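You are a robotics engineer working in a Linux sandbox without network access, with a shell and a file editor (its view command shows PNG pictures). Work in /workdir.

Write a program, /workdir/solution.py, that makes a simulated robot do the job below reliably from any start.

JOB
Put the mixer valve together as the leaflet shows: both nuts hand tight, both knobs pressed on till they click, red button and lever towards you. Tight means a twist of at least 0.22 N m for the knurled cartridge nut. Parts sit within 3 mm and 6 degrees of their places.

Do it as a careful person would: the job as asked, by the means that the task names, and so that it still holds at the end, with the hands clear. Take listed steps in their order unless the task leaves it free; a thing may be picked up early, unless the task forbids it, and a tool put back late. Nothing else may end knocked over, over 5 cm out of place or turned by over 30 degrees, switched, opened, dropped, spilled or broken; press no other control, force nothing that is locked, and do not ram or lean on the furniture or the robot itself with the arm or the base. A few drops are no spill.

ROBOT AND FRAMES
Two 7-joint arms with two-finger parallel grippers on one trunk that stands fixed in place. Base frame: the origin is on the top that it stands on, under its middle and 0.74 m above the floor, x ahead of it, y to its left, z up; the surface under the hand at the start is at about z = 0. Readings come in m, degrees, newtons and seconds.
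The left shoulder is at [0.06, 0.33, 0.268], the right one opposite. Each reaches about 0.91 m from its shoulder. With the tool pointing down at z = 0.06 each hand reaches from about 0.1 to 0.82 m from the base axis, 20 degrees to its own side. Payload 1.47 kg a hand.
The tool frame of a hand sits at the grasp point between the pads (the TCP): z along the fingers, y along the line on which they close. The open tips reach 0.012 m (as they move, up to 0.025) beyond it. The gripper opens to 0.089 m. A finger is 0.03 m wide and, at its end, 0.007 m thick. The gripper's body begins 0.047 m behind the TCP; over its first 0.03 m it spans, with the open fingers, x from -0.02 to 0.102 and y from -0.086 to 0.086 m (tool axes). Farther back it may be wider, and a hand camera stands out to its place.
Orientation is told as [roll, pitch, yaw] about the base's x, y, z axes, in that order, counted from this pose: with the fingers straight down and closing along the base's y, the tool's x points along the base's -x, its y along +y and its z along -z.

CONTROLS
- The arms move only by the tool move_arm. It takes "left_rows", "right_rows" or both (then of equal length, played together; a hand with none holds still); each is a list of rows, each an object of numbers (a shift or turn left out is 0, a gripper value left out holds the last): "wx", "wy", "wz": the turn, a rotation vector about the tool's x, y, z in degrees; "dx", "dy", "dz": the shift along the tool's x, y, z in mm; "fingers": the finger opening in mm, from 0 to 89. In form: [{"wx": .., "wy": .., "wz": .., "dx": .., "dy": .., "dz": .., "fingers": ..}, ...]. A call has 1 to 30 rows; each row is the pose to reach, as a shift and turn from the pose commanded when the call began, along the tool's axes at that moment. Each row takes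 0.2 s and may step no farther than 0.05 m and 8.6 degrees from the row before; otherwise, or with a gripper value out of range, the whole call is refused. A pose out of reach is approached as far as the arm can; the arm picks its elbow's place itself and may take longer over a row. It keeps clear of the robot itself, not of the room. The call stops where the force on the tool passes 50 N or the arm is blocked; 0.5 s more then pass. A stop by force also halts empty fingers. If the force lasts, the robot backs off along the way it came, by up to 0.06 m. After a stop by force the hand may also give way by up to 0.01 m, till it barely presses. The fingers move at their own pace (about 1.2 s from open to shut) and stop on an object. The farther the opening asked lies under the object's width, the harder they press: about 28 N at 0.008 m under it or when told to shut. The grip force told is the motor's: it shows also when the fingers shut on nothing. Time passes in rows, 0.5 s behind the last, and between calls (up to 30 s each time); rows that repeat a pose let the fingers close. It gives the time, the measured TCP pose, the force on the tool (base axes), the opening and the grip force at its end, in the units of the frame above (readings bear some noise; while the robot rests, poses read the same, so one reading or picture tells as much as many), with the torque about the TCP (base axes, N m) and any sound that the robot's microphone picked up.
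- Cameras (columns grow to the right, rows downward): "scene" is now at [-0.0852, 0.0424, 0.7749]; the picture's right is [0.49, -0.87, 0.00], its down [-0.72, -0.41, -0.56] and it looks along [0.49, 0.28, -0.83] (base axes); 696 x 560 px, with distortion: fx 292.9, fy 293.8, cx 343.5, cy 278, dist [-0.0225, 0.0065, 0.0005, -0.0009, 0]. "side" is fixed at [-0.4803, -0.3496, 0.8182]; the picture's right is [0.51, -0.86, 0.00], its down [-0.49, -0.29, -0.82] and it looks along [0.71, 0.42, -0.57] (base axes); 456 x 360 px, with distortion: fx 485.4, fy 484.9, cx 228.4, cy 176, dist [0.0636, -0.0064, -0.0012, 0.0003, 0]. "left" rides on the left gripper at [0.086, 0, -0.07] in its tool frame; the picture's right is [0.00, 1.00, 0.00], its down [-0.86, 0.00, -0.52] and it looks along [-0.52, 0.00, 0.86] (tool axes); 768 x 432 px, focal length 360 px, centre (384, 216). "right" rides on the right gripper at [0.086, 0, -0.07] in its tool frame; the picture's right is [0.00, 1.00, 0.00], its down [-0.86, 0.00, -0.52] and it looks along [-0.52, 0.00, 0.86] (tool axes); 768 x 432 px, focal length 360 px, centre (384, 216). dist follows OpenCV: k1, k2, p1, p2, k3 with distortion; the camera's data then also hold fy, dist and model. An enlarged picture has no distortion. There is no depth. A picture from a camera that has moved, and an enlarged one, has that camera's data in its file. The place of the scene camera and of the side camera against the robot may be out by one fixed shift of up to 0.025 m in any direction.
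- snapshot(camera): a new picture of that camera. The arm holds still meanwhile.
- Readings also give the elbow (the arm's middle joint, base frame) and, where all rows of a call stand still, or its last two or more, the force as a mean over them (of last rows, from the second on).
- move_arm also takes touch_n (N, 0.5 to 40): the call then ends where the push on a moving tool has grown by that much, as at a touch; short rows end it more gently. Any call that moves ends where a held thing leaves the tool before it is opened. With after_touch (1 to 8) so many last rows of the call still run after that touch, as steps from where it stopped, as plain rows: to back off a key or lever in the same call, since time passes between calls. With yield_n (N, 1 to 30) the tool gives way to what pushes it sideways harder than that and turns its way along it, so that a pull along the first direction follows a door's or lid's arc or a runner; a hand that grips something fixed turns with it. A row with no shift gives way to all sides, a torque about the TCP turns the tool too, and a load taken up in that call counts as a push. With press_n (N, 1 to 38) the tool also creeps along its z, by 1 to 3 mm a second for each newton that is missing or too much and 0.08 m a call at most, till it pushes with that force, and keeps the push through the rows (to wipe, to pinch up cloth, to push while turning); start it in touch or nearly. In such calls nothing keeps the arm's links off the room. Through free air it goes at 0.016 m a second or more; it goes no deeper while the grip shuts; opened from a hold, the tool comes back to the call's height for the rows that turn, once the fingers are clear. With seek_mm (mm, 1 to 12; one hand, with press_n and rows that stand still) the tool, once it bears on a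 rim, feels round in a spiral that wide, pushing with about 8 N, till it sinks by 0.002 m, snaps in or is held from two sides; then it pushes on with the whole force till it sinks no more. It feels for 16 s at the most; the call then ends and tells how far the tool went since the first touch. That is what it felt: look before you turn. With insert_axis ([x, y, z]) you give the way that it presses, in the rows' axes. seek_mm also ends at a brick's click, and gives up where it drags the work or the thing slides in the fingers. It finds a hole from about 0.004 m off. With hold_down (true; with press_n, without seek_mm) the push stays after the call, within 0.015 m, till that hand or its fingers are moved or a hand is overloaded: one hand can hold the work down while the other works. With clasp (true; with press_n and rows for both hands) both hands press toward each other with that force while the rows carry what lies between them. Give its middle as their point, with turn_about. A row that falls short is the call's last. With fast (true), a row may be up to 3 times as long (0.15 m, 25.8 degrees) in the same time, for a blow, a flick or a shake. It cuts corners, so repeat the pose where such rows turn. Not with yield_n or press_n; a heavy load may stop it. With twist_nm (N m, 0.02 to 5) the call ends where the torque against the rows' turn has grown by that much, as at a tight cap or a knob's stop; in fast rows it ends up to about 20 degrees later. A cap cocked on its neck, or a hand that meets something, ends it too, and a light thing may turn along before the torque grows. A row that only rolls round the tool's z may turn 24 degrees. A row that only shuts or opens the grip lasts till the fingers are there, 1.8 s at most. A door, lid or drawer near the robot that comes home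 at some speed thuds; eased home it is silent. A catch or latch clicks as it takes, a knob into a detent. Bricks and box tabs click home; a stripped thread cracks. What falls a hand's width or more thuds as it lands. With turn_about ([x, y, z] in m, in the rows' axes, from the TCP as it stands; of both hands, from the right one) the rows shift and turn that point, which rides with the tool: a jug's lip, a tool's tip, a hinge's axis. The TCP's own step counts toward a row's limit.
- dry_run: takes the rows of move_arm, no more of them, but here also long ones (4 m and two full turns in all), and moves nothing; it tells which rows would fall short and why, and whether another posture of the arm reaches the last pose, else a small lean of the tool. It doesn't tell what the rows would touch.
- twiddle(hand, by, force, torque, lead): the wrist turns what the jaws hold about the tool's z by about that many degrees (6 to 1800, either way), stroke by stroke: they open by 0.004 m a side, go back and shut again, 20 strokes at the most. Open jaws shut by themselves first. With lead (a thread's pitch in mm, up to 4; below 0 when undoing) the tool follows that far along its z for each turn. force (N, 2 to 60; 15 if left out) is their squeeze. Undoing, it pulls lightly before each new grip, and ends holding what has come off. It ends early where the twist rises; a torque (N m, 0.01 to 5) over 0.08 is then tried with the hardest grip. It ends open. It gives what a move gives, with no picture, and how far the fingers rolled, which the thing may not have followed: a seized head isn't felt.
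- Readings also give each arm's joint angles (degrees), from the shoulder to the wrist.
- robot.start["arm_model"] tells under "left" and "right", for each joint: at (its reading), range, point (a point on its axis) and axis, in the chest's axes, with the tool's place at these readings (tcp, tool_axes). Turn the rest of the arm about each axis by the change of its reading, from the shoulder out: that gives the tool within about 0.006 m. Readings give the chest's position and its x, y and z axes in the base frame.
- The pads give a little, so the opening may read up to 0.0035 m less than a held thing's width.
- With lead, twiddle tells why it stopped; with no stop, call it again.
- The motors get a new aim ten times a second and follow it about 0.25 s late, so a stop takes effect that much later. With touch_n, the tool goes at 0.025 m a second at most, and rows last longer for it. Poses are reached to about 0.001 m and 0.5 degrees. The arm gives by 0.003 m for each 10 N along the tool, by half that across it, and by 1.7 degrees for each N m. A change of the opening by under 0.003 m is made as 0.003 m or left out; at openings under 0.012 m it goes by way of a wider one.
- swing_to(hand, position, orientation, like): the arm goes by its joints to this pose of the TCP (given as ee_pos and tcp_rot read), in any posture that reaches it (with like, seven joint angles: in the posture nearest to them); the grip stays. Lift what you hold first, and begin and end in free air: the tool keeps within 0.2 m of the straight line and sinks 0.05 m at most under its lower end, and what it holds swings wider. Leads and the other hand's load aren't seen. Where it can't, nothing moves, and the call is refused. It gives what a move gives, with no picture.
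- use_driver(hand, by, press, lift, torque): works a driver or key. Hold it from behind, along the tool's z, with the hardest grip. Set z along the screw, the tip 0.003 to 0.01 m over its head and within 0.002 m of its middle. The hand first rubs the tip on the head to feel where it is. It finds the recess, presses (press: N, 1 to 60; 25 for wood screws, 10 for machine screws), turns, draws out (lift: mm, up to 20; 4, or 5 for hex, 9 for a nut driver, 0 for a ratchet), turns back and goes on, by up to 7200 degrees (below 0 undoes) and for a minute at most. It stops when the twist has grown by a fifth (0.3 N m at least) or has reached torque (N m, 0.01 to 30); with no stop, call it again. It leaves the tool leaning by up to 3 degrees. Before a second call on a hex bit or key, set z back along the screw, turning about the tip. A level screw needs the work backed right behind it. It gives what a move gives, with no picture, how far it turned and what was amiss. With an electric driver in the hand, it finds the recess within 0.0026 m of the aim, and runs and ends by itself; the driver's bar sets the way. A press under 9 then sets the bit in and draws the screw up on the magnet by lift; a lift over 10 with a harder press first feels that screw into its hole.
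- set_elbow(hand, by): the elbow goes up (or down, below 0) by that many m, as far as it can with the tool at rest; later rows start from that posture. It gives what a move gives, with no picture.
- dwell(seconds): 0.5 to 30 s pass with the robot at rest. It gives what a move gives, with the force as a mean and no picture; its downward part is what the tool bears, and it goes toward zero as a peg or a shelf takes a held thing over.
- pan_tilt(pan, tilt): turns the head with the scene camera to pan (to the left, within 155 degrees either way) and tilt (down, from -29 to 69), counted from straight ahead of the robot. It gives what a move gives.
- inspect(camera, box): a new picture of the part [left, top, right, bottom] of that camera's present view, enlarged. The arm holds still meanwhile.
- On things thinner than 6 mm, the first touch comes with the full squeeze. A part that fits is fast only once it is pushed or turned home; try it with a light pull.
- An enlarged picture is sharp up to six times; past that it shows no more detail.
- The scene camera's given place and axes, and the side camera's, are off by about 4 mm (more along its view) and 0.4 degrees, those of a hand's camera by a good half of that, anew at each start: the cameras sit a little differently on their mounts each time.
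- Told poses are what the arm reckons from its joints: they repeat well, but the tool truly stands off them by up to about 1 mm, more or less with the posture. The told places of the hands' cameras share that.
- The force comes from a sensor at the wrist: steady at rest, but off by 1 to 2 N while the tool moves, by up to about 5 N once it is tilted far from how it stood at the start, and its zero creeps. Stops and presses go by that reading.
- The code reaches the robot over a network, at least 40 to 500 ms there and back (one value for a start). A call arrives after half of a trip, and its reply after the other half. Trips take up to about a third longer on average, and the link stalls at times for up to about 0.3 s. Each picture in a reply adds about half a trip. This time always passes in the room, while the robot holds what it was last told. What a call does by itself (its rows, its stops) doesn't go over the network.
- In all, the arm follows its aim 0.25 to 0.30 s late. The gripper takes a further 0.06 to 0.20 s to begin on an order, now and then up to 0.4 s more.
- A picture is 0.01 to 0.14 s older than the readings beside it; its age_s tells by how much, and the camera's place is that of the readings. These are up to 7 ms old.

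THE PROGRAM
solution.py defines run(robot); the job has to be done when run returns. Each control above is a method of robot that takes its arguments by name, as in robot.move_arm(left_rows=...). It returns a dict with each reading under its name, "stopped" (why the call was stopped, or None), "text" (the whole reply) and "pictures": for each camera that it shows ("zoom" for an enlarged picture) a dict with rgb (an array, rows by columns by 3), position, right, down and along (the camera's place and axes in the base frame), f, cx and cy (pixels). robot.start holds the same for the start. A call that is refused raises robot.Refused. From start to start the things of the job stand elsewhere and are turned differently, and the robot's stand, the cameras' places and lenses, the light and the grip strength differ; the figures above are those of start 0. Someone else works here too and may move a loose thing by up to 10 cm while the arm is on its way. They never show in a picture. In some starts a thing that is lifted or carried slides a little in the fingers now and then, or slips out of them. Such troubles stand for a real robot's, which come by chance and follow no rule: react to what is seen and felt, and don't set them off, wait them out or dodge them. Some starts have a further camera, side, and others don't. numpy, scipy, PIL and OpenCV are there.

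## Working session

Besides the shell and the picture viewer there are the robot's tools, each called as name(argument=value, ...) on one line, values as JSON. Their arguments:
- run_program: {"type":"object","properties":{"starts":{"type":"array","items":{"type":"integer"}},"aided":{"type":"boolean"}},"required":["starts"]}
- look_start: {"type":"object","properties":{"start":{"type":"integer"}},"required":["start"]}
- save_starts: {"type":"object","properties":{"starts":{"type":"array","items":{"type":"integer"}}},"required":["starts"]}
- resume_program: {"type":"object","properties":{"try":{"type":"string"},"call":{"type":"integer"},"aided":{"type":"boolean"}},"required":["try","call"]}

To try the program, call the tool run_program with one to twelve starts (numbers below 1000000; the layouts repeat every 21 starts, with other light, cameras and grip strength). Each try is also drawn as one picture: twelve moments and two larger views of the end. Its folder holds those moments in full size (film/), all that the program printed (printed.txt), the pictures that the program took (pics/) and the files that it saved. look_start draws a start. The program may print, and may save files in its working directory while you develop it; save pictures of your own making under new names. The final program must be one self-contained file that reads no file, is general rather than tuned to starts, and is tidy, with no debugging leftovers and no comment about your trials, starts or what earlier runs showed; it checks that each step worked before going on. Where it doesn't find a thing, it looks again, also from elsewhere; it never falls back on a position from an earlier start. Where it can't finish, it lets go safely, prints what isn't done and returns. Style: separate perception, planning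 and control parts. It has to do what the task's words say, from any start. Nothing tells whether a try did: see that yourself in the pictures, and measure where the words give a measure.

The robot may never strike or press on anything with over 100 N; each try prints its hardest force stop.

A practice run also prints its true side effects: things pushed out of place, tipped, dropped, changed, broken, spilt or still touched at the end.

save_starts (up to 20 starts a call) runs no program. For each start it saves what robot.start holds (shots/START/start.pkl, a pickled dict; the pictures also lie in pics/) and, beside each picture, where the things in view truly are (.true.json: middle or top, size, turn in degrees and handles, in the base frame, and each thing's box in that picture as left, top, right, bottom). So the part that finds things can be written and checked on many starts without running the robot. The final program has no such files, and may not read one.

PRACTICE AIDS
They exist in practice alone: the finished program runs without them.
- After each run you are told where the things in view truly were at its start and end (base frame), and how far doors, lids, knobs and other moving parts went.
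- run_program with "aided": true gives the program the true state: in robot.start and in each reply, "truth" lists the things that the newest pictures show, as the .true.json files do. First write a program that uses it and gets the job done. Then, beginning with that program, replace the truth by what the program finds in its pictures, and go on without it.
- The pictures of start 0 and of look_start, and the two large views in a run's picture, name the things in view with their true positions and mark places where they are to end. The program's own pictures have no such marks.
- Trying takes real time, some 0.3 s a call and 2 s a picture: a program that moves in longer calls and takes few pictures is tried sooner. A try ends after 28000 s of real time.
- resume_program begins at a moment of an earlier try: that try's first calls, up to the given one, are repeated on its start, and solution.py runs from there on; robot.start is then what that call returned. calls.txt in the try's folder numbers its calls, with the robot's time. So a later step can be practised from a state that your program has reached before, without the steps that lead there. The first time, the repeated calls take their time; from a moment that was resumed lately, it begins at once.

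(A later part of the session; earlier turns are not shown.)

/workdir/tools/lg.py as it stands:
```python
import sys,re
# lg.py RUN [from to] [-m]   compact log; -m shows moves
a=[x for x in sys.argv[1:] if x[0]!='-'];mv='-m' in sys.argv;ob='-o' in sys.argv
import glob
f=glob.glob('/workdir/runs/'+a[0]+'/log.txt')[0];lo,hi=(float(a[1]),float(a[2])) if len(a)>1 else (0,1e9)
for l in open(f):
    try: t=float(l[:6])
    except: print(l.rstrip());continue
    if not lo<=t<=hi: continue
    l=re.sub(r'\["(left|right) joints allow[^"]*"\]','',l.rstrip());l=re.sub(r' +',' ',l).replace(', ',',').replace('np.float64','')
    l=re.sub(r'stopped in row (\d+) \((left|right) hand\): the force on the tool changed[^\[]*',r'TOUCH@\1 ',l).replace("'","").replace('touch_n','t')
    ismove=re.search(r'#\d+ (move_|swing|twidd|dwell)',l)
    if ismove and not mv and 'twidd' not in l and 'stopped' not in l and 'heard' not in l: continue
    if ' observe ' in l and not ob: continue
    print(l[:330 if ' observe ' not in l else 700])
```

resume_program(try="015_start3", call=205)

```text
start 3: the program ran to its end; ended at 584 s after 14 calls; force stops 0; side effects: none; picture: runs/017_start3/film.png
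truly, at the start (base frame, m): white thermostatic cartridge middle [0.268, -0.041, 0.031], turned -121.0 degrees; chrome sleeve middle [0.651, 0.284, 0.023], turned -125.0 degrees; blue flow cartridge middle [0.534, 0.505, 0.031], turned -17.0 degrees; chrome sleeve middle [0.254, -0.126, 0.023], turned -19.0 degrees; red stop ring middle [0.36, 0.458, 0.005], turned 32.0 degrees; chrome face plate middle [0.155, 0.221, 0.005], turned 70.0 degrees; knurled cartridge nut middle [0.535, 0.305, 0.008], turned 80.0 degrees; temperature knob middle [0.34, 0.214, 0.015], turned -10.0 degrees; knurled cartridge nut middle [0.256, 0.34, 0.008], turned 95.0 degrees; lever knob middle [0.081, 0.08, 0.015], turned 163.0 degrees; leaflet middle [0.528, 0.022, 0.133], turned -133.0 degrees
truly, at the end (base frame, m): white thermostatic cartridge middle [0.426, 0.171, 0.079], turned -106.0 degrees; chrome sleeve middle [0.425, 0.172, 0.071], turned 177.0 degrees; blue flow cartridge middle [0.366, 0.111, 0.079], turned -77.0 degrees; chrome sleeve middle [0.366, 0.112, 0.071], turned 8.0 degrees; red stop ring middle [0.425, 0.171, 0.086], turned 78.0 degrees; chrome face plate middle [0.396, 0.142, 0.073], turned -135.0 degrees; knurled cartridge nut middle [0.366, 0.112, 0.074], turned 62.0 degrees; temperature knob middle [0.424, 0.173, 0.109], turned -135.0 degrees; lever knob middle [0.081, 0.08, 0.015], turned 163.0 degrees; leaflet middle [0.528, 0.022, 0.133], turned -133.0 degrees
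push 561.7 [0.4262, 0.1712, 0.1296] [0.0, 0.5, 166.6] [0.2, -0.1, 0.4] 0.0415 stopped in row 9 (right hand): the force on the tool changed None
open 563.0 [0.4262, 0.1712, 0.1294] [0.0, 0.5, 166.6] [0.3, 0.0, -0.1] 0.0521  None
up 564.1 [0.4253, 0.1704, 0.1572] [-0.1, 0.5, 166.6] [0.2, 0.0, -0.5] 0.0521  None
shut 565.8 [0.4258, 0.1703, 0.1573] [-0.1, 0.5, 166.6] [0.2, 0.0, -0.4] 0.0  None
touch 567.9 [0.4261, 0.1713, 0.1498] [-0.1, 0.5, 166.6] [0.2, 0.0, 0.4] 0.0 stopped in row 7 (right hand): the force on the tool changed None
press16 570.2 [0.4262, 0.1725, 0.1495] [-0.3, 0.4, 166.7] [0.1, 0.0, 2.0] 0.0 stopped in row 8 (right hand): the force on the tool changed None
still 571.3 [0.4264, 0.1723, 0.1495] [-0.3, 0.5, 166.7] [-0.3, 0.4, 2.9] 0.0  None
press22 573.8 [0.4258, 0.1714, 0.1485] [-0.5, 0.3, 166.8] [-1.0, -2.5, 4.0] 0.0 stopped in row 9 (right hand): the force on the tool changed snap
still 574.9 [0.4256, 0.1713, 0.1486] [-0.1, 0.5, 166.3] [-0.4, 1.2, 2.3] 0.0  None
press28 577.6 [0.4256, 0.1709, 0.1485] [0.1, 0.2, 166.6] [-1.2, -2.0, 2.6] 0.0 stopped in row 10 (right hand): the force on the tool change None
still 578.7 [0.4256, 0.171, 0.1485] [0.0, 0.4, 166.6] [-1.2, -1.7, 2.3] 0.0  None
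press34 581.8 [0.4257, 0.171, 0.1484] [0.0, 0.0, 166.9] [-1.0, -2.1, 2.9] 0.0 stopped in row 12 (right hand): the force on the tool change None
still 582.9 [0.4255, 0.1709, 0.1485] [-0.3, 0.5, 166.4] [0.1, 0.1, 0.7] 0.0  None
up 583.9 [0.4253, 0.1704, 0.1683] [-0.4, 0.5, 166.4] [0.1, -0.1, -0.6] 0.0  None
```

```bash
cd /workdir; grep twidd runs/015_start2/log.txt | cut -c1-420 | sed -E 's/ +/ /g'; python3 tools/lg.py 015_start2 100 140 -m | cut -c1-200 | tail -16; python3 tools/lg.py 015_start9 44 80 | cut -c1-200
```

```text
 171.3 #92 twidd l {'by': 720, 'force': 25, 'torque': 0.35, 'lead': 1.5} -> [425.7, 170.6, 97.8] [0.1, -0.4, 15.8] q [17, -1, 6, 142, 0, 39, -140] F [0.1, 0.4, -0.3] Mz 0.0 w 54.0 ['fingers rolled: 720.0', 'strokes: 5']
 219.5 #93 twidd l {'by': 720, 'force': 25, 'torque': 0.35, 'lead': 1.5} -> [426.2, 170.8, 96.0] [0.0, 0.2, 166.4] q [14, -1, 10, 142, 0, 38, 10] F [0.3, 0.1, -0.3] Mz 0.0 w 53.2 the twist at the wrist rose to the torque asked for ['fingers rolled: 373.0', 'strokes: 5']
 295.1 #114 twidd l {'by': 720, 'force': 25, 'torque': 0.35, 'lead': 1.5} -> [366.7, 111.4, 97.5] [0.7, -0.1, 45.0] q [31, -5, 4, 146, 0, 39, -100] F [0.0, 0.3, -0.3] Mz 0.0 w 53.5 ['fingers rolled: 720.0', 'strokes: 5']
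 333.6 #115 twidd l {'by': 720, 'force': 25, 'torque': 0.35, 'lead': 1.5} -> [366.4, 111.2, 95.9] [0.1, -0.2, 89.9] q [25, -5, 11, 146, 1, 38, -56] F [-0.2, 0.0, 0.2] Mz 0.0 w 53.5 the twist at the wrist rose to the torque asked for ['fingers rolled: 360.0', 'strokes: 4']
 105.1 #77 move_ l (12,{dx: 0.7,dy: -0.9,dz: 44.6,wx: 0.1}) {t: 4.0} -> [603.4,275.4,31.6] [0.0,0.0,180.0] q [6,30,0,110,0,39,6] F [0.2,0.0,0.1] Mz 0.01 w 47.6
 106.5 #78 move_ l (1,{fingers: 0.0}) -> [603.6,275.7,31.9] [-0.3,-0.1,180.0] q [6,30,0,110,0,40,6] F [0.1,-0.5,-0.1] Mz 0.0 w 36.1
 108.5 #79 move_ l (6,{dx: -0.4,dy: -0.2,dz: -89.5,wx: -0.3,wy: 0.1}) -> [603.2,275.6,121.3] [0.1,-0.3,179.9] q [6,21,0,108,0,52,6] F [-0.3,-0.2,-0.9] Mz 0.0 w 36.1
 110.2 #80 swing l -> [424.4,170.6,165.4] [-0.1,-0.1,-164.7] q [23,-9,0,138,0,52,39] dq 1 F [0.2,0.0,-0.9] Mz 0.0 w 36.1
 110.2 #81 in hand 0.0s cartridge nut 0.82 change [-0.37 -0.4 -0.11] [-0.17 -0.59 0. ] hold [-0.57 -0.4 30.22]
 111.3 #82 move_ l (2,{dx: 0.3,dy: 0.9,dz: 12.2,wx: 0.4,wy: 0.6}) -> [425.4,169.6,152.8] [-0.6,0.4,-164.7] q [23,-8,1,138,-1,49,40] F [-0.1,0.1,-0.3] Mz -0.01 w 36.1
 113.5 #83 move_ l (8,{dx: -0.6,dz: 35.6,wx: -0.1,wy: 0.1}) {t: 4.0} -> [425.1,169.7,117.3] [-0.6,0.4,-164.7] q [23,-4,1,141,-1,43,40] F [0.0,-0.1,-0.3] Mz 0.0 w 36.1
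 116.1 #84 move_ l (12,{dx: -0.3,dy: 0.1,dz: 22.3,wx: -0.1,wy: 0.1}) {t: 5.0} -> [425.9,170.7,102.7] [-0.5,0.7,-164.6] q [23,-2,1,142,-1,40,40] F [2.9,1.1,0.3] Mz -0.02 w 36.1 TOUCH@10 
 118.1 #85 move_ l (7,{dx: 0.8,dy: -0.5,dz: -62.5}) -> [424.5,170.0,165.8] [-0.5,0.6,-164.6] q [23,-9,1,138,-1,51,40] F [0.0,-0.6,-0.9] Mz 0.0 w 36.1
 118.1 #86 in hand 0.0s cartridge nut 0.84 change [1.44 0.07 1.71] [-0.3 0.21 0. ] hold [ 0.87 -0.34 31.94]
 119.2 #87 move_ l (2,{dx: -1.1,dy: 0.5,dz: 10.9,wx: 0.3,wy: -0.3}) -> [423.5,169.5,154.7] [-0.5,0.6,-164.6] q [23,-8,1,139,-1,49,40] F [0.2,0.1,-0.4] Mz 0.0 w 36.1
 121.4 #88 move_ l (8,{dx: -0.2,dy: 0.5,dz: 35.8,wx: 0.3,wy: -0.3}) {t: 4.0} -> [424.0,169.3,118.6] [-0.9,0.2,-164.6] q [23,-4,2,141,-1,43,40] F [0.2,0.0,-0.4] Mz 0.0 w 36.1
 124.0 #89 move_ l (11,{dx: -0.4,dy: 0.2,dz: 21.9,wx: -0.1,wy: 0.1}) {t: 5.0} -> [424.5,170.1,104.0] [-0.8,0.3,-164.6] q [22,-2,2,142,-1,41,40] F [2.9,0.8,0.3] Mz 0.0 w 35.6 TOUCH@10 
 124.0 #89 inserted: foot 1.8 over rest off [-1.12 0.05]
 125.2 #90 move_ l (1,{fingers: 48.0}) -> [423.9,168.8,104.2] [-0.8,0.3,-164.6] q [22,-2,2,142,-1,41,40] F [-0.1,-0.2,0.1] Mz 0.0 w 47.9
 126.4 #91 move_ l (3,{dx: 1.0,dy: -1.3,dz: 4.1,wx: -0.8,wy: -0.3}) -> [424.5,170.3,100.5] [-0.2,-0.1,-164.5] q [22,-1,1,142,0,40,39] F [-0.2,-0.2,0.2] Mz -0.01 w 47.9
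 48.3 #45 swing r -> [316.4,160.2,167.6] [0.2,0.2,-148.7] q [61,19,2,103,-1,58,32] dq 22 F [4.9,-2.2,-0.3] Mz -0.02 w 0.0 stopped (right hand): the held thing left the tool; the commanded pose is now 
 48.3 #45 EXC in travel Slipped(array([316.4,160.2,167.6]))
 51.3 #47 plan_search 0.1s (right,-0.55,direct,[360.0,189.4,240.0],lean 0,[60,26,0,81,0,73,45])
 52.7 #49 plan_grasp 0.1s (right,16.21,direct,[222.7,90.3,54.0],lean 0,[69,13,0,133,0,34,69])
 57.8 #53 refind white cartridge 0.76 [222.6,90.4,-0.1] y0.0 t0.0 was white cartridge 0.73 [222.5,90.5,0.0] y0.0 t0.0
 57.8 #53 plan_grasp 0.2s (right,14.76,direct,[222.6,90.4,53.9],lean 0,[69,13,0,133,0,34,69])
 69.5 #59 in hand 0.2s white cartridge 0.67 change [-0.88 0.05 1.67] [-0.38 0.82 -0. ] hold [-0.4 0.05 55.39]
 77.5 #62 inserted: foot -1.8 over rest off [ 0.25 -1.15]
```

```bash
cd /workdir; ls; ls src tools; wc -l src/*.py; cat src/a_geometry.py src/b_shapes.py
```

```text
__pycache__
explib.py
main.py
pics
runs
shots
solution.py
src
start0
tools
valves.pkl
src:
a_geometry.py
b_shapes.py
c_vision.py
d_find.py
e_kin.py
f_world.py
g_plan.py
h_arm.py
i_job.py

tools:
build.py
dev.py
lg.py
meas.py
mont.py
prof.py
wrap.py
  105 src/a_geometry.py
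  252 src/b_shapes.py
  232 src/c_vision.py
  262 src/d_find.py
  124 src/e_kin.py
  189 src/f_world.py
  158 src/g_plan.py
  122 src/h_arm.py
  378 src/i_job.py
 1822 total
"""Assembles the mixer valve in the leaflet's order, with two arms and their cameras.

Lengths are in mm, angles in degrees, poses are 4 x 4 matrices in the base frame.
The valve's own frame has its origin on the bench under its middle, x from the red to the
blue pipe end and y to the back. A part's frame has its origin in the middle of its foot.
"""
import itertools
from dataclasses import dataclass, field
from functools import cached_property

import cv2
import numpy as np
from scipy.sparse.csgraph import dijkstra
from scipy.spatial.distance import cdist
from scipy.spatial.transform import Rotation

cv2.setNumThreads(1)

# =============================================================================
# Geometry
# =============================================================================

UP = np.array([0.0, 0.0, 1.0])
inv = np.linalg.inv
norm = np.linalg.norm


def shift(x=0.0, y=0.0, z=0.0):
    pose = np.eye(4)
    pose[:3, 3] = x, y, z
    return pose


def turn(x=0.0, y=0.0, z=0.0):
    """The pose of a rotation vector."""
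    pose = np.eye(4)
    pose[:3, :3] = Rotation.from_rotvec(np.radians([x, y, z])).as_matrix()
    return pose


def nudge(six):
    """The pose of a shift followed by a rotation vector."""
    return shift(*six[:3]) @ turn(*six[3:])


def as_six(pose):
    return np.r_[pose[:3, 3], np.degrees(Rotation.from_matrix(pose[:3, :3]).as_rotvec())]


def frame(x, y, z, origin):
    """A pose from three nearly square axes."""
    u, _, vt = np.linalg.svd(np.column_stack([x, y, z]))
    pose = shift(*origin)
    pose[:3, :3] = u @ vt
    return pose


def apply(pose, points):
    return np.asarray(points) @ pose[:3, :3].T + pose[:3, 3]


def place(pose):
    return pose[:3, 3]


def heading(vector):
    return float(np.degrees(np.arctan2(vector[1], vector[0])))


def yaw_of(pose):
    return heading(pose[:3, 0])


def tilt_of(pose):
    return float(np.degrees(np.arccos(np.clip(pose[2, 2], -1, 1))))


def wrap(angle):
    return (angle + 180) % 360 - 180


def apart(a, b):
    """The level distance between two poses."""
    return float(norm(place(a)[:2] - place(b)[:2]))


def disc(reach, step):
    """Level offsets on a grid, up to a distance."""
    line = np.arange(-int(reach / step), int(reach / step) + 1) * float(step)
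    x, y = (a.ravel() for a in np.meshgrid(line, line))
    return np.c_[x, y, 0 * x][np.hypot(x, y) <= reach + 0.45 * step]


DOWN = turn(y=180)


def upright_tool(position, yaw):
    """The tool pose with the fingers straight down."""
    return shift(*position) @ turn(z=yaw) @ DOWN


def finger_reach(opening):
    """How far the finger tips stand beyond the TCP; they swing on 55 mm links."""
    return float(np.sqrt(55.0 ** 2 - (opening / 2 - 9) ** 2) - 30)

# =============================================================================
# Shapes of the valve and its parts
# =============================================================================

RED, BLUE, BRASS, GREY, DARK, ANY = range(6)
LIFT_OFF = 0.15  # sight lines start this far outside a surface


def ring_points(radius, count):
    """Points on a level circle, with the outward and the forward direction at each."""
    angle = (np.arange(count) + 0.5) * 2 * np.pi / count
    out = np.c_[np.cos(angle), np.sin(angle), np.zeros(count)]
    return radius * out, out, np.cross(UP, out)


def spread(start, end, spacing):
    """Points along a line, clear of its ends."""
    count = max(1, round(norm(np.subtract(end, start)) / spacing))
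    return np.linspace(start, end, 2 * count + 1)[1::2]


def rows_of(*columns):
    """A table with one row for each point of the first column."""
    return np.column_stack([np.broadcast_to(c, (len(columns[0]), np.shape(c)[-1])) for c in columns])


def box_distance(points, low, high):
    gap = np.maximum(low - points, points - high)
    return np.minimum(gap.max(-1), 0) + norm(np.maximum(gap, 0), axis=-1)


class Lathe:
    """A body of revolution. Its profile lists (radius, height, paint of the face that follows),
    outward along the foot, up the outside and inward along the top."""

    def __init__(self, *profile, pose=shift()):
        self.pose = pose
        self.corners = np.array([corner[:2] for corner in profile], float)
        self.paints = [corner[2] for corner in profile]
        self.ends = np.roll(self.corners, -1, axis=0)
        run = self.ends - self.corners
        self.normals = run[:, ::-1] * [1, -1] / norm(run, axis=1)[:, None]
        self.radius, top = self.corners.max(0)
        self.low = np.array([-self.radius, -self.radius, self.corners[:, 1].min()])
        self.high = np.array([self.radius, self.radius, top])
        cells = (self.corners - [0, self.low[2]]) * 20
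        self.section = np.zeros(cells.max(0).astype(int)[::-1] + 3, np.uint8)
        cv2.fillPoly(self.section, [np.round(cells + [0, 1]).astype(np.int32)], 1)

    def contains(self, p):
        row = np.clip((p[..., 2] - self.low[2]) * 20 + 1.5, 0, self.section.shape[0] - 1)
        column = np.minimum(np.hypot(p[..., 0], p[..., 1]) * 20 + 0.5, self.section.shape[1] - 1)
        return self.section[row.astype(int), column.astype(int)] > 0

    def distance(self, p):
        radial = np.hypot(p[..., 0], p[..., 1]) - self.radius
        axial = np.maximum(self.low[2] - p[..., 2], p[..., 2] - self.high[2])
        return np.minimum(np.maximum(radial, axial), 0) + np.hypot(np.maximum(radial, 0), np.maximum(axial, 0))

    def creases(self, spacing):
        for (radius, z), (nr, nz) in zip(self.corners, self.normals + np.roll(self.normals, 1, axis=0)):
            if radius > 0:
                points, out, forward = ring_points(radius, max(10, round(6.3 * radius / spacing)))
                yield rows_of(points + z * UP, (nr * out + nz * UP) / np.hypot(nr, nz), forward)

    def outlines(self, eye, spacing):
        level = np.hypot(eye[0], eye[1])
        for (r0, z0), (r1, z1) in zip(self.corners, self.ends):
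            if abs(r0 - r1) < 0.2 and z1 - z0 > 3 and level > r0:
                for side in (-1, 1):
                    angle = np.arctan2(eye[1], eye[0]) + side * np.arccos(r0 / level)
                    out = np.array([np.cos(angle), np.sin(angle), 0])
                    yield rows_of(spread(r0 * out + z0 * UP, r0 * out + z1 * UP, spacing), out, UP)

    def skin(self, spacing):
        for start, end, (nr, nz), paint in zip(self.corners, self.ends, self.normals, self.paints):
            for radius, z in spread(start, end, spacing) if paint != ANY else ():
                points, out, _ = ring_points(radius, max(4, round(6.3 * radius / spacing)))
                yield rows_of(points + z * UP, nr * out + nz * UP, [paint])


def rod(radius, bottom, top, paint, pose=shift()):
    return Lathe((0, bottom, paint), (radius, bottom, paint), (radius, top, paint), (0, top, ANY), pose=pose)


class Block:
    """A box, perhaps with upright holes (x, y, radius)."""

    def __init__(self, low, high, paint=ANY, sides=None, holes=(), pose=shift()):
        self.low, self.high = np.array(low, float), np.array(high, float)
        self.paints = [paint if sides is None else sides] * 2 + [paint]
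        self.holes, self.pose = holes, pose

    def in_hole(self, p, margin=0.0):
        found = np.zeros(p.shape[:-1], bool)
        for x, y, radius in self.holes:
            found |= np.hypot(p[..., 0] - x, p[..., 1] - y) < radius + margin
        return found

    def contains(self, p):
        return ((p > self.low) & (p < self.high)).all(-1) & ~self.in_hole(p)

    def distance(self, p):
        return box_distance(p, self.low, self.high)

    def creases(self, spacing):
        for axis, signs in itertools.product(range(3), itertools.product((-1, 1), repeat=2)):
            out, forward = np.insert(signs, axis, 0), np.eye(3)[axis]
            start, end = np.where(out > 0, self.high, self.low), np.where(out < 0, self.low, self.high)
            if norm(end - start) > 2:
                yield rows_of(spread(start, end, spacing), out / np.sqrt(2), forward)
        for (x, y, radius), (z, side) in itertools.product(self.holes, ((self.low[2], -1), (self.high[2], 1))):
            points, out, forward = ring_points(radius, round(6.3 * radius / spacing))
            yield rows_of(points + [x, y, z], (side * UP - out) / np.sqrt(2), forward)

    def outlines(self, eye, spacing):
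        return ()

    def skin(self, spacing):
        for axis, (corner, side) in itertools.product(range(3), ((self.low, -1), (self.high, 1))):
            if self.paints[axis] != ANY:
                lines = [[corner[k]] if k == axis else spread(self.low[k], self.high[k], spacing) for k in range(3)]
                points = np.array(list(itertools.product(*lines)))
                yield rows_of(points[~self.in_hole(points, 1)], side * np.eye(3)[axis], [self.paints[axis]])


def moved_rows(pose, table):
    """Rows of point, outward direction and forward direction or paint, in another frame."""
    table = table.copy()
    table[:, :3] = apply(pose, table[:, :3])
    for k in range(3, table.shape[1] - 2, 3):
        table[:, k:k + 3] = table[:, k:k + 3] @ pose[:3, :3].T
    return table


class Body:
    """A rigid thing made of lathes and blocks."""

    def __init__(self, *pieces, spacing=1.5):
        self.pieces, self.spacing = pieces, spacing
        self.backs = [inv(piece.pose) for piece in pieces]
        corners = np.vstack([apply(p.pose, list(itertools.product(*zip(p.low, p.high)))) for p in pieces])
        self.low, self.high = corners.min(0), corners.max(0)
        self.middle = (self.low + self.high) / 2
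        self.size = norm(self.high - self.low) / 2

    def contains(self, points):
        return np.any([p.contains(apply(back, points)) for p, back in zip(self.pieces, self.backs)], axis=0)

    def distance(self, points):
        return np.min([p.distance(apply(back, points)) for p, back in zip(self.pieces, self.backs)], axis=0)

    @cached_property
    def creases(self):
        table = np.vstack([moved_rows(p.pose, rows) for p in self.pieces for rows in p.creases(self.spacing)])
        return table[~self.contains(table[:, :3] + LIFT_OFF * table[:, 3:6])]

    @cached_property
    def skin(self):
        """Painted points; a later piece covers an earlier one."""
        table = np.zeros((0, 7))
        for piece, back in zip(self.pieces, self.backs):
            table = table[~piece.contains(apply(back, table[:, :3] - LIFT_OFF * table[:, 3:6]))]
            table = np.vstack([table] + [moved_rows(piece.pose, rows) for rows in piece.skin(2 * self.spacing)])
        return table

    def blocks(self, points, eye):
        """Whether the body stands between each point and the eye."""
        way = eye - points + 1e-9
        one, other = (self.low - points) / way, (self.high - points) / way
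        enter = np.maximum(np.minimum(one, other).max(1), 0.3 / norm(way, axis=1))
        leave = np.minimum(np.maximum(one, other).min(1), 1)
        hit = enter < leave
        shares = enter[hit, None] + (leave - enter)[hit, None] * np.linspace(0.05, 1, 32) ** 2
        hit[hit] = self.contains(points[hit, None] + way[hit, None] * shares[..., None]).any(1)
        return hit

    def in_sight(self, table, eye):
        return table[~self.blocks(table[:, :3] + LIFT_OFF * table[:, 3:6], eye)]

    def edges_from(self, eye, most=10000):
        outlines = [moved_rows(p.pose, rows) for p, back in zip(self.pieces, self.backs)
                    for rows in p.outlines(apply(back, eye), self.spacing)]
        table = np.vstack([self.creases] + outlines)
        return self.in_sight(table[::1 + len(table) // most], eye)

    def skin_from(self, eye, most):
        way = eye - self.skin[:, :3]
        table = self.skin[(way * self.skin[:, 3:6]).sum(1) > 0.2 * norm(way, axis=1)]
        groups = [table[table[:, 6] == paint] for paint in range(ANY)]
        return self.in_sight(np.vstack([group[::1 + len(group) // most] for group in groups]), eye)


def cartridge_body(paint, band):
    return Body(Lathe((0, 0, paint), (10.8, 0, ANY), (11.9, 1.7, paint), (12, 3.6, ANY), (12, 5.0, band),
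                      (12, 20.7, ANY), (12, 22.1, paint), (11.9, 26.5, paint), (9.05, 26.5, paint),
                      (9.05, 41.1, paint), (8.2, 43, paint), (0, 43, ANY)),
                Lathe((0, 42, ANY), (3.95, 42, BRASS), (3.95, 60.8, BRASS), (3, 62.5, BRASS), (0, 62.5, ANY)))


def knob_body(*marks):
    return Body(Lathe((0, 0, ANY), (20.7, 0, ANY), (20.7, 27.4, ANY), (19.5, 29, GREY), (0, 29, ANY)), *marks)


WHITE_CARTRIDGE = cartridge_body(GREY, ANY)
BLUE_CARTRIDGE = cartridge_body(BLUE, BLUE)
NUT = Body(Lathe((15.5, 0, BRASS), (17.65, 0, BRASS), (17.65, 14.6, BRASS), (16.95, 16, BRASS),
                 (9.65, 16, BRASS), (9.65, 9.3, ANY), (15.5, 9.3, ANY)))
STOP_RING = Body(Lathe((10.25, 0, RED), (14.75, 0, RED), (14.75, 8.9, RED), (10.25, 8.9, RED),
                       (9.3, 7.5, RED), (9.3, 1.4, RED)))
SLEEVE = Body(Lathe((19.3, 0, GREY), (21.1, 0, ANY), (21.1, 45, GREY), (19.3, 45, ANY),
                    (18.45, 43.6, DARK), (18.45, 1.4, ANY)))
FACE_PLATE = Body(Block((-88, -28, 0), (88, 28, 8), GREY, ANY, holes=[(-42, 0, 21.9), (42, 0, 21.9)]),
                  rod(5.9, 7.6, 8, ANY, shift(76)), rod(5.9, 7.6, 8, RED, shift(-76, 12)),
                  rod(5.9, 7.6, 8, BLUE, shift(-76, -12)), spacing=2.0)
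TEMPERATURE_KNOB = knob_body(Block((-4.4, -25.7, 17.5), (4.4, -12.3, 30.5), RED))
LEVER_KNOB = knob_body(Block((-1.2, -19, 28.6), (1.2, -4, 29), ANY),
                       rod(3.4, 19, 47.7, GREY, shift(z=22) @ turn(x=90)))

BORE_X = 42.0
BOSS = ((12.25, 48, ANY), (15, 48, BRASS), (15, 73, BRASS), (13.5, 73, BRASS), (12.25, 71.7, BRASS))
POST = ((0, 48, ANY), (5, 48, BRASS), (5, 67, BRASS), (3.9, 68, BRASS), (0, 68, ANY))
VALVE_TOP = Body(*[Lathe(*BOSS, pose=shift(x)) for x in (-BORE_X, BORE_X)],
                 *[Lathe(*POST, pose=shift(x)) for x in (-75, 0, 75)])
VALVE = Body(Block((-134, -55, 0), (134, 55, 16)), Block((-81, -22, 16), (81, 22, 48), BRASS),
             Block((-12, 22, 21), (12, 40, 45)), *VALVE_TOP.pieces,
             *[rod(4, 16, 23, ANY, shift(x, y)) for x in (-68, 68) for y in (-34, 34)],
             *[rod(radius, near, far, paint, shift(z=33) @ turn(y=90 * side))
               for side, cap in ((-1, RED), (1, BLUE))
               for radius, near, far, paint in ((11.5, 81, 95, ANY), (7.5, 95, 118, ANY), (8.3, 118, 132, cap))],
             spacing=2.0)
PLATE_REST = Body(Block((-73, -160, 0), (-55, -104, 12)), Block((75, -160, 0), (93, -104, 12)),
                  Block((-55, -142, 0), (75, -122, 12)))

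SHEET = shift(y=-96) @ turn(x=60.5)
LEAFLET = Body(Block((-210, 0, -2), (210, 304, 0), GREY, ANY, pose=SHEET), spacing=8.0)
EASEL = Body(Block((-216, -6, -60), (216, 310, 6), pose=SHEET), Block((-216, -20, 0), (216, 105, 130)))
WALL = Body(Block((-1500, -20, -100), (1500, 300, 1500)))
ARM_FOOT = Body(rod(64, 0, 18, ANY), rod(49, 0, 170, ANY), Block((-115, -30, 0), (-40, 30, 80)))
STAND = Body(rod(51, 0, 46, ANY), rod(39, 46, 90, ANY), Block((-106, -28, 83), (75, 28, 108)),
             rod(37, 83, 108, ANY, shift(-72)))
POLE = Body(rod(22, 0, 680, ANY))
POLE_POSE = shift(-12, 0, 105) @ turn(y=-10)


def fingers_body(opening):
    """The two fingers in the tool frame."""
    tip, pad = finger_reach(opening), opening / 2
    sizes = ((15.5, pad, pad + 9, tip - 16, tip + 0.5), (15.5, pad, pad + 14, tip - 42, tip - 16),
             (18, pad - 2, pad + 36, -60, tip - 38))
    return Body(*[Block((-x, inner, back), (x, outer, front), pose=turn(z=side))
                  for side in (0, 180) for x, inner, outer, back, front in sizes])
```

```bash
cd /workdir; cat src/c_vision.py
```

```text
# =============================================================================
# Perception: pictures and model matching
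# =============================================================================


def ramp(values, zero, one):
    return np.clip((values - zero) / (one - zero), 0, 1)


def tones(rgb):
    """Redness, yellowness and lightness, on a logarithmic scale."""
    r, g, b = np.moveaxis(np.log(rgb.astype(np.float32) + 12), -1, 0)
    return np.stack([r - g, g - b, (r + g) / 2], axis=-1)


class View:
    """A picture with its pinhole camera. `wood` holds the bench's tones in that camera."""

    def __init__(self, rgb, pose, focal, centre, wood):
        self.rgb, self.pose, self.focal, self.centre, self.wood = rgb, pose, focal, np.asarray(centre), wood
        self.eye = place(pose)
        self.extent = np.array(rgb.shape[1::-1])

    def posed(self, pose):
        return View(self.rgb, pose, self.focal, self.centre, self.wood)

    def pixels(self, seen):
        """Where points of the camera's frame fall in the picture."""
        return seen[..., :2] / np.maximum(seen[..., 2:], 1) * self.focal + self.centre

    def project(self, points):
        return self.pixels(apply(inv(self.pose), points))

    def covers(self, pixels, border=2):
        return ((pixels > border) & (pixels < self.extent - border)).all(-1)

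    def density(self, point):
        """Pixels per mm at a point."""
        return self.focal / max(apply(inv(self.pose), point)[2], 1)

    def near(self, point, radius, grain):
        """The picture as a camera at the same spot would take it, aimed at a point, at `grain` mm a pixel."""
        ahead = (point - self.eye) / norm(point - self.eye)
        down = np.cross(ahead, self.pose[:3, 0])
        pose = frame(np.cross(down, ahead), down, ahead, self.eye)
        finer = int(np.clip(np.ceil(self.density(point) * grain - 0.2), 1, 4))
        half, focal = int(radius / grain) + 4, norm(point - self.eye) / grain
        rays = np.array([[1, 0, 0.5 - half * finer], [0, 1, 0.5 - half * finer], [0, 0, focal * finer]])
        lens = np.array([[self.focal, 0, self.centre[0] - 0.5], [0, self.focal, self.centre[1] - 0.5], [0, 0, 1]])
        rgb = cv2.warpPerspective(self.rgb, lens @ self.pose[:3, :3].T @ pose[:3, :3] @ rays, (2 * half * finer,) * 2,
                                  flags=cv2.INTER_LINEAR | cv2.WARP_INVERSE_MAP, borderValue=(0, 0, 0))
        rgb = cv2.resize(rgb, (2 * half, 2 * half), interpolation=cv2.INTER_AREA)
        return View(rgb, pose, focal, (half, half), self.wood)

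    def sample(self, points):
        """The colours at a grid of points; black where the picture ends."""
        pixels = (self.project(points) - 0.5).astype(np.float32)
        return cv2.remap(self.rgb, pixels[..., 0], pixels[..., 1], cv2.INTER_LINEAR)

    @cached_property
    def smooth(self):
        return cv2.GaussianBlur(np.log(self.rgb.astype(np.float32) + 20), (0, 0), 1.0)

    @cached_property
    def edges(self):
        """Edge strength from 0 to 1, as a complex number whose phase is twice the edge's direction."""
        shades = cv2.GaussianBlur(tones(self.rgb), (0, 0), 0.8) * np.float32([1.5, 1.5, 1])
        slope = (cv2.Scharr(shades, -1, 1, 0) + 1j * cv2.Scharr(shades, -1, 0, 1)) / 32
        square = (slope * slope).sum(-1)
        known = cv2.erode(self.rgb.any(-1).astype(np.uint8), np.ones((5, 5), np.uint8))
        return (known * square / (abs(square) + 0.04 ** 2)).astype(np.complex64)

    @cached_property
    def paints(self):
        return paint_maps(self.rgb, self.wood)


def stitch(tiles, focal):
    """One view from enlarged parts of a camera's picture."""
    low = np.min([-t.centre * focal / t.focal for t in tiles], axis=0)
    high = np.max([(t.extent - t.centre) * focal / t.focal for t in tiles], axis=0)
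    width, height = np.ceil(high - low).astype(int)
    rgb = np.zeros((height, width, 3), np.uint8)
    for tile in tiles:
        k = focal / tile.focal
        warp = np.c_[k * np.eye(2), k * (0.5 - tile.centre) - low - 0.5]
        cv2.warpAffine(tile.rgb, warp, (width, height), rgb, borderMode=cv2.BORDER_TRANSPARENT)
    return View(rgb, tiles[0].pose, focal, -low, tiles[0].wood)


def paint_maps(rgb, wood):
    """How well each pixel fits each paint, from 0 to 1."""
    red, yellow, light = np.moveaxis(tones(rgb) - wood.astype(np.float32), -1, 0)
    warmth = yellow + red
    maps = [ramp(red - 0.3 * np.maximum(yellow, 0), 0.15, 0.4),
            ramp(-warmth, 0.75, 1.05),
            ramp(yellow, 0.1, 0.3) * ramp(red, 0.35, 0.2),
            ramp(-yellow, 0.04, 0.16) * ramp(-warmth, 1.05, 0.8) * ramp(red, 0.2, 0.05) * ramp(light, -1.2, -0.8),
            ramp(-light, 0.3, 0.8)]
    return np.array(maps) * rgb.any(-1)


def edge_points(view, body, pose, screens, most=10000):
    """The body's edges in sight, in its own frame. `screens` lists (body, pose) that may hide some."""
    return unscreened(view, body.edges_from(apply(inv(pose), view.eye), most), pose, screens)


def unscreened(view, table, pose, screens):
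    for screen, screen_pose in screens:
        back = inv(screen_pose)
        table = table[~screen.blocks(apply(back @ pose, table[:, :3]), apply(back, view.eye))]
    return table


def edge_normals(view, placement, table):
    """The pixels of edge points and the directions across the edges there."""
    pixels = view.pixels(apply(placement, table[:, :3]))
    along = view.pixels(apply(placement, table[:, :3] + 0.1 * table[:, 6:9])) - pixels
    return pixels, along[:, ::-1] * [1, -1] / (norm(along, axis=1)[:, None] + 1e-9)


def match(view, body, pose, offsets, screens=(), most=260):
    """How well the edges and the paints fit, each from 0 to 1, with the body shifted by each offset."""
    placement = inv(view.pose) @ pose
    moves = (offsets @ view.pose[:3, :3]).astype(np.float32)

    def cells(points):
        x, y, z = apply(placement, points).astype(np.float32).T[:, :, None] + moves.T[:, None]
        zoom = np.float32(view.focal) / np.maximum(z, 1)
        column = np.clip(x * zoom + np.float32(view.centre[0]), 0, int(view.extent[0]) - 1).astype(np.int32)
        row = np.clip(y * zoom + np.float32(view.centre[1]), 0, int(view.extent[1]) - 1).astype(np.int32)
        return row * int(view.extent[0]) + column

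    edges = edge_points(view, body, pose, screens, most)
    skin = unscreened(view, body.skin_from(apply(inv(pose), view.eye), most // 6), pose, screens)
    if len(edges) < 8 or len(skin) < 3:
        return np.zeros((2, len(offsets)))
    across = edge_normals(view, placement, edges)[1] @ [1, -1j]
    edge_fit = ((across ** 2).astype(np.complex64) @ view.edges.ravel()[cells(edges[:, :3])]).real / len(edges)
    paint_fit, weights = 0, 0
    for paint in np.unique(skin[:, 6]).astype(int):
        points = skin[skin[:, 6] == paint, :3]
        weight = min(len(points), 12)
        paint_fit = paint_fit + weight * np.log(0.1 + 0.9 * view.paints[paint].ravel()[cells(points)].mean(0))
        weights += weight
    return np.array([np.maximum(edge_fit, 0), np.exp(paint_fit / weights)])


def best_match(view, body, poses, offsets, screens=(), most=260):
    """The best score over poses and offsets, and its pose."""
    best = (-1.0, None)
    for pose in poses:
        edge_fit, paint_fit = match(view, body, pose, offsets, screens, most)
        scores = np.sqrt((edge_fit + 0.02) * paint_fit)
        k = scores.argmax()
        if scores[k] > best[0]:
            best = (float(scores[k]), shift(*offsets[k]) @ pose)
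    return best


def nearest_edges(view, pixels, normals, window):
    """How far off the strongest nearby edge lies along each normal, and its strength."""
    steps = np.arange(-window - 1, window + 1.01, 0.5)
    profile = 0
    for side in (-1.5, 0, 1.5):
        start = pixels - 0.5 + side * normals[:, ::-1] * [-1, 1]
        grid = (start[:, None] + steps[:, None] * normals[:, None]).astype(np.float32)
        profile = profile + cv2.remap(view.smooth, grid[..., 0], grid[..., 1], cv2.INTER_LINEAR,
                                      borderMode=cv2.BORDER_REPLICATE) / 3
    slope = norm(profile[:, 2:] - profile[:, :-2], axis=2)
    before, here, after = slope[:, :-2], slope[:, 1:-1], slope[:, 2:]
    merit = np.sqrt(here) * ((here > before) & (here >= after)) * np.exp(-(steps[2:-2] / window) ** 2)
    pick = np.arange(len(pixels)), merit.argmax(1)
    bend = np.minimum(before[pick] - 2 * here[pick] + after[pick], -1e-9)
    found = merit[pick] > 0
    return (steps[2:-2][pick[1]] + 0.25 * (before[pick] - after[pick]) / bend) * found, here[pick] * found


def fit_edges(views, body, placement, sigma, screens=(), windows=(2.0, 1.2, 0.7, 0.45, 0.45)):
    """The parameters that lay the body's edges on those in the pictures.

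    placement(x, view) gives the poses of the camera and of the body; sigma tells how far each
    parameter may stray from zero; windows are the search widths in mm, round by round.
    """
    sigma = np.asarray(sigma, float)
    x = np.zeros(len(sigma))
    free = np.flatnonzero(sigma)
    tables = []
    for view in views:
        camera, pose = placement(x, view)
        tables.append(edge_points(view.posed(camera), body, pose, screens))

    def in_camera(x, view):
        camera, pose = placement(x, view)
        return inv(camera) @ pose

    for window in windows:
        slopes, gaps, weights, scales = [], [], [], []
        for view, table in zip(views, tables):
            seen = in_camera(x, view)
            pixels, normals = edge_normals(view, seen, table)
            inside = view.covers(pixels, 4)
            if inside.sum() < 8:
                continue
            points, pixels, normals = table[inside, :3], pixels[inside], normals[inside]
            width = max(1.5, window * view.focal / np.median(apply(seen, points)[:, 2]))
            gap, strength = nearest_edges(view, pixels, normals, width)
            moved = [view.pixels(apply(in_camera(x + 0.01 * np.eye(len(x))[k], view), points)) for k in free]
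            slopes.append(np.column_stack([((m - pixels) * normals).sum(1) / 0.01 for m in moved]))
            gaps.append(gap)
            weights.append(ramp(strength, 0.008, 0.04) * min(1, 60 / len(gap)))
            scales.append(np.full(len(gap), width / 3))
        if not gaps:
            break
        slope, gap, weight, scale = (np.concatenate(a) for a in (slopes, gaps, weights, scales))
        step, prior = np.zeros(len(free)), sigma[free] ** -2
        for _ in range(6):
            robust = weight / (scale ** 2 + (gap - slope @ step) ** 2)
            step = np.linalg.solve(slope.T * robust @ slope + np.diag(prior), slope.T @ (robust * gap) - prior * x[free])
        x[free] += step
    return x


def refine(view, body, pose, sigma, screens=(), axes=shift(), **options):
    """The body's pose after a fit; sigma holds shifts and turns about its middle, along the given axes."""
    pivot = shift(*apply(pose, body.middle) - place(axes)) @ axes

    def moved(x):
        return pivot @ nudge(x) @ inv(pivot) @ pose

    return moved(fit_edges([view], body, lambda x, _: (view.pose, moved(x)), sigma, screens, **options))
```

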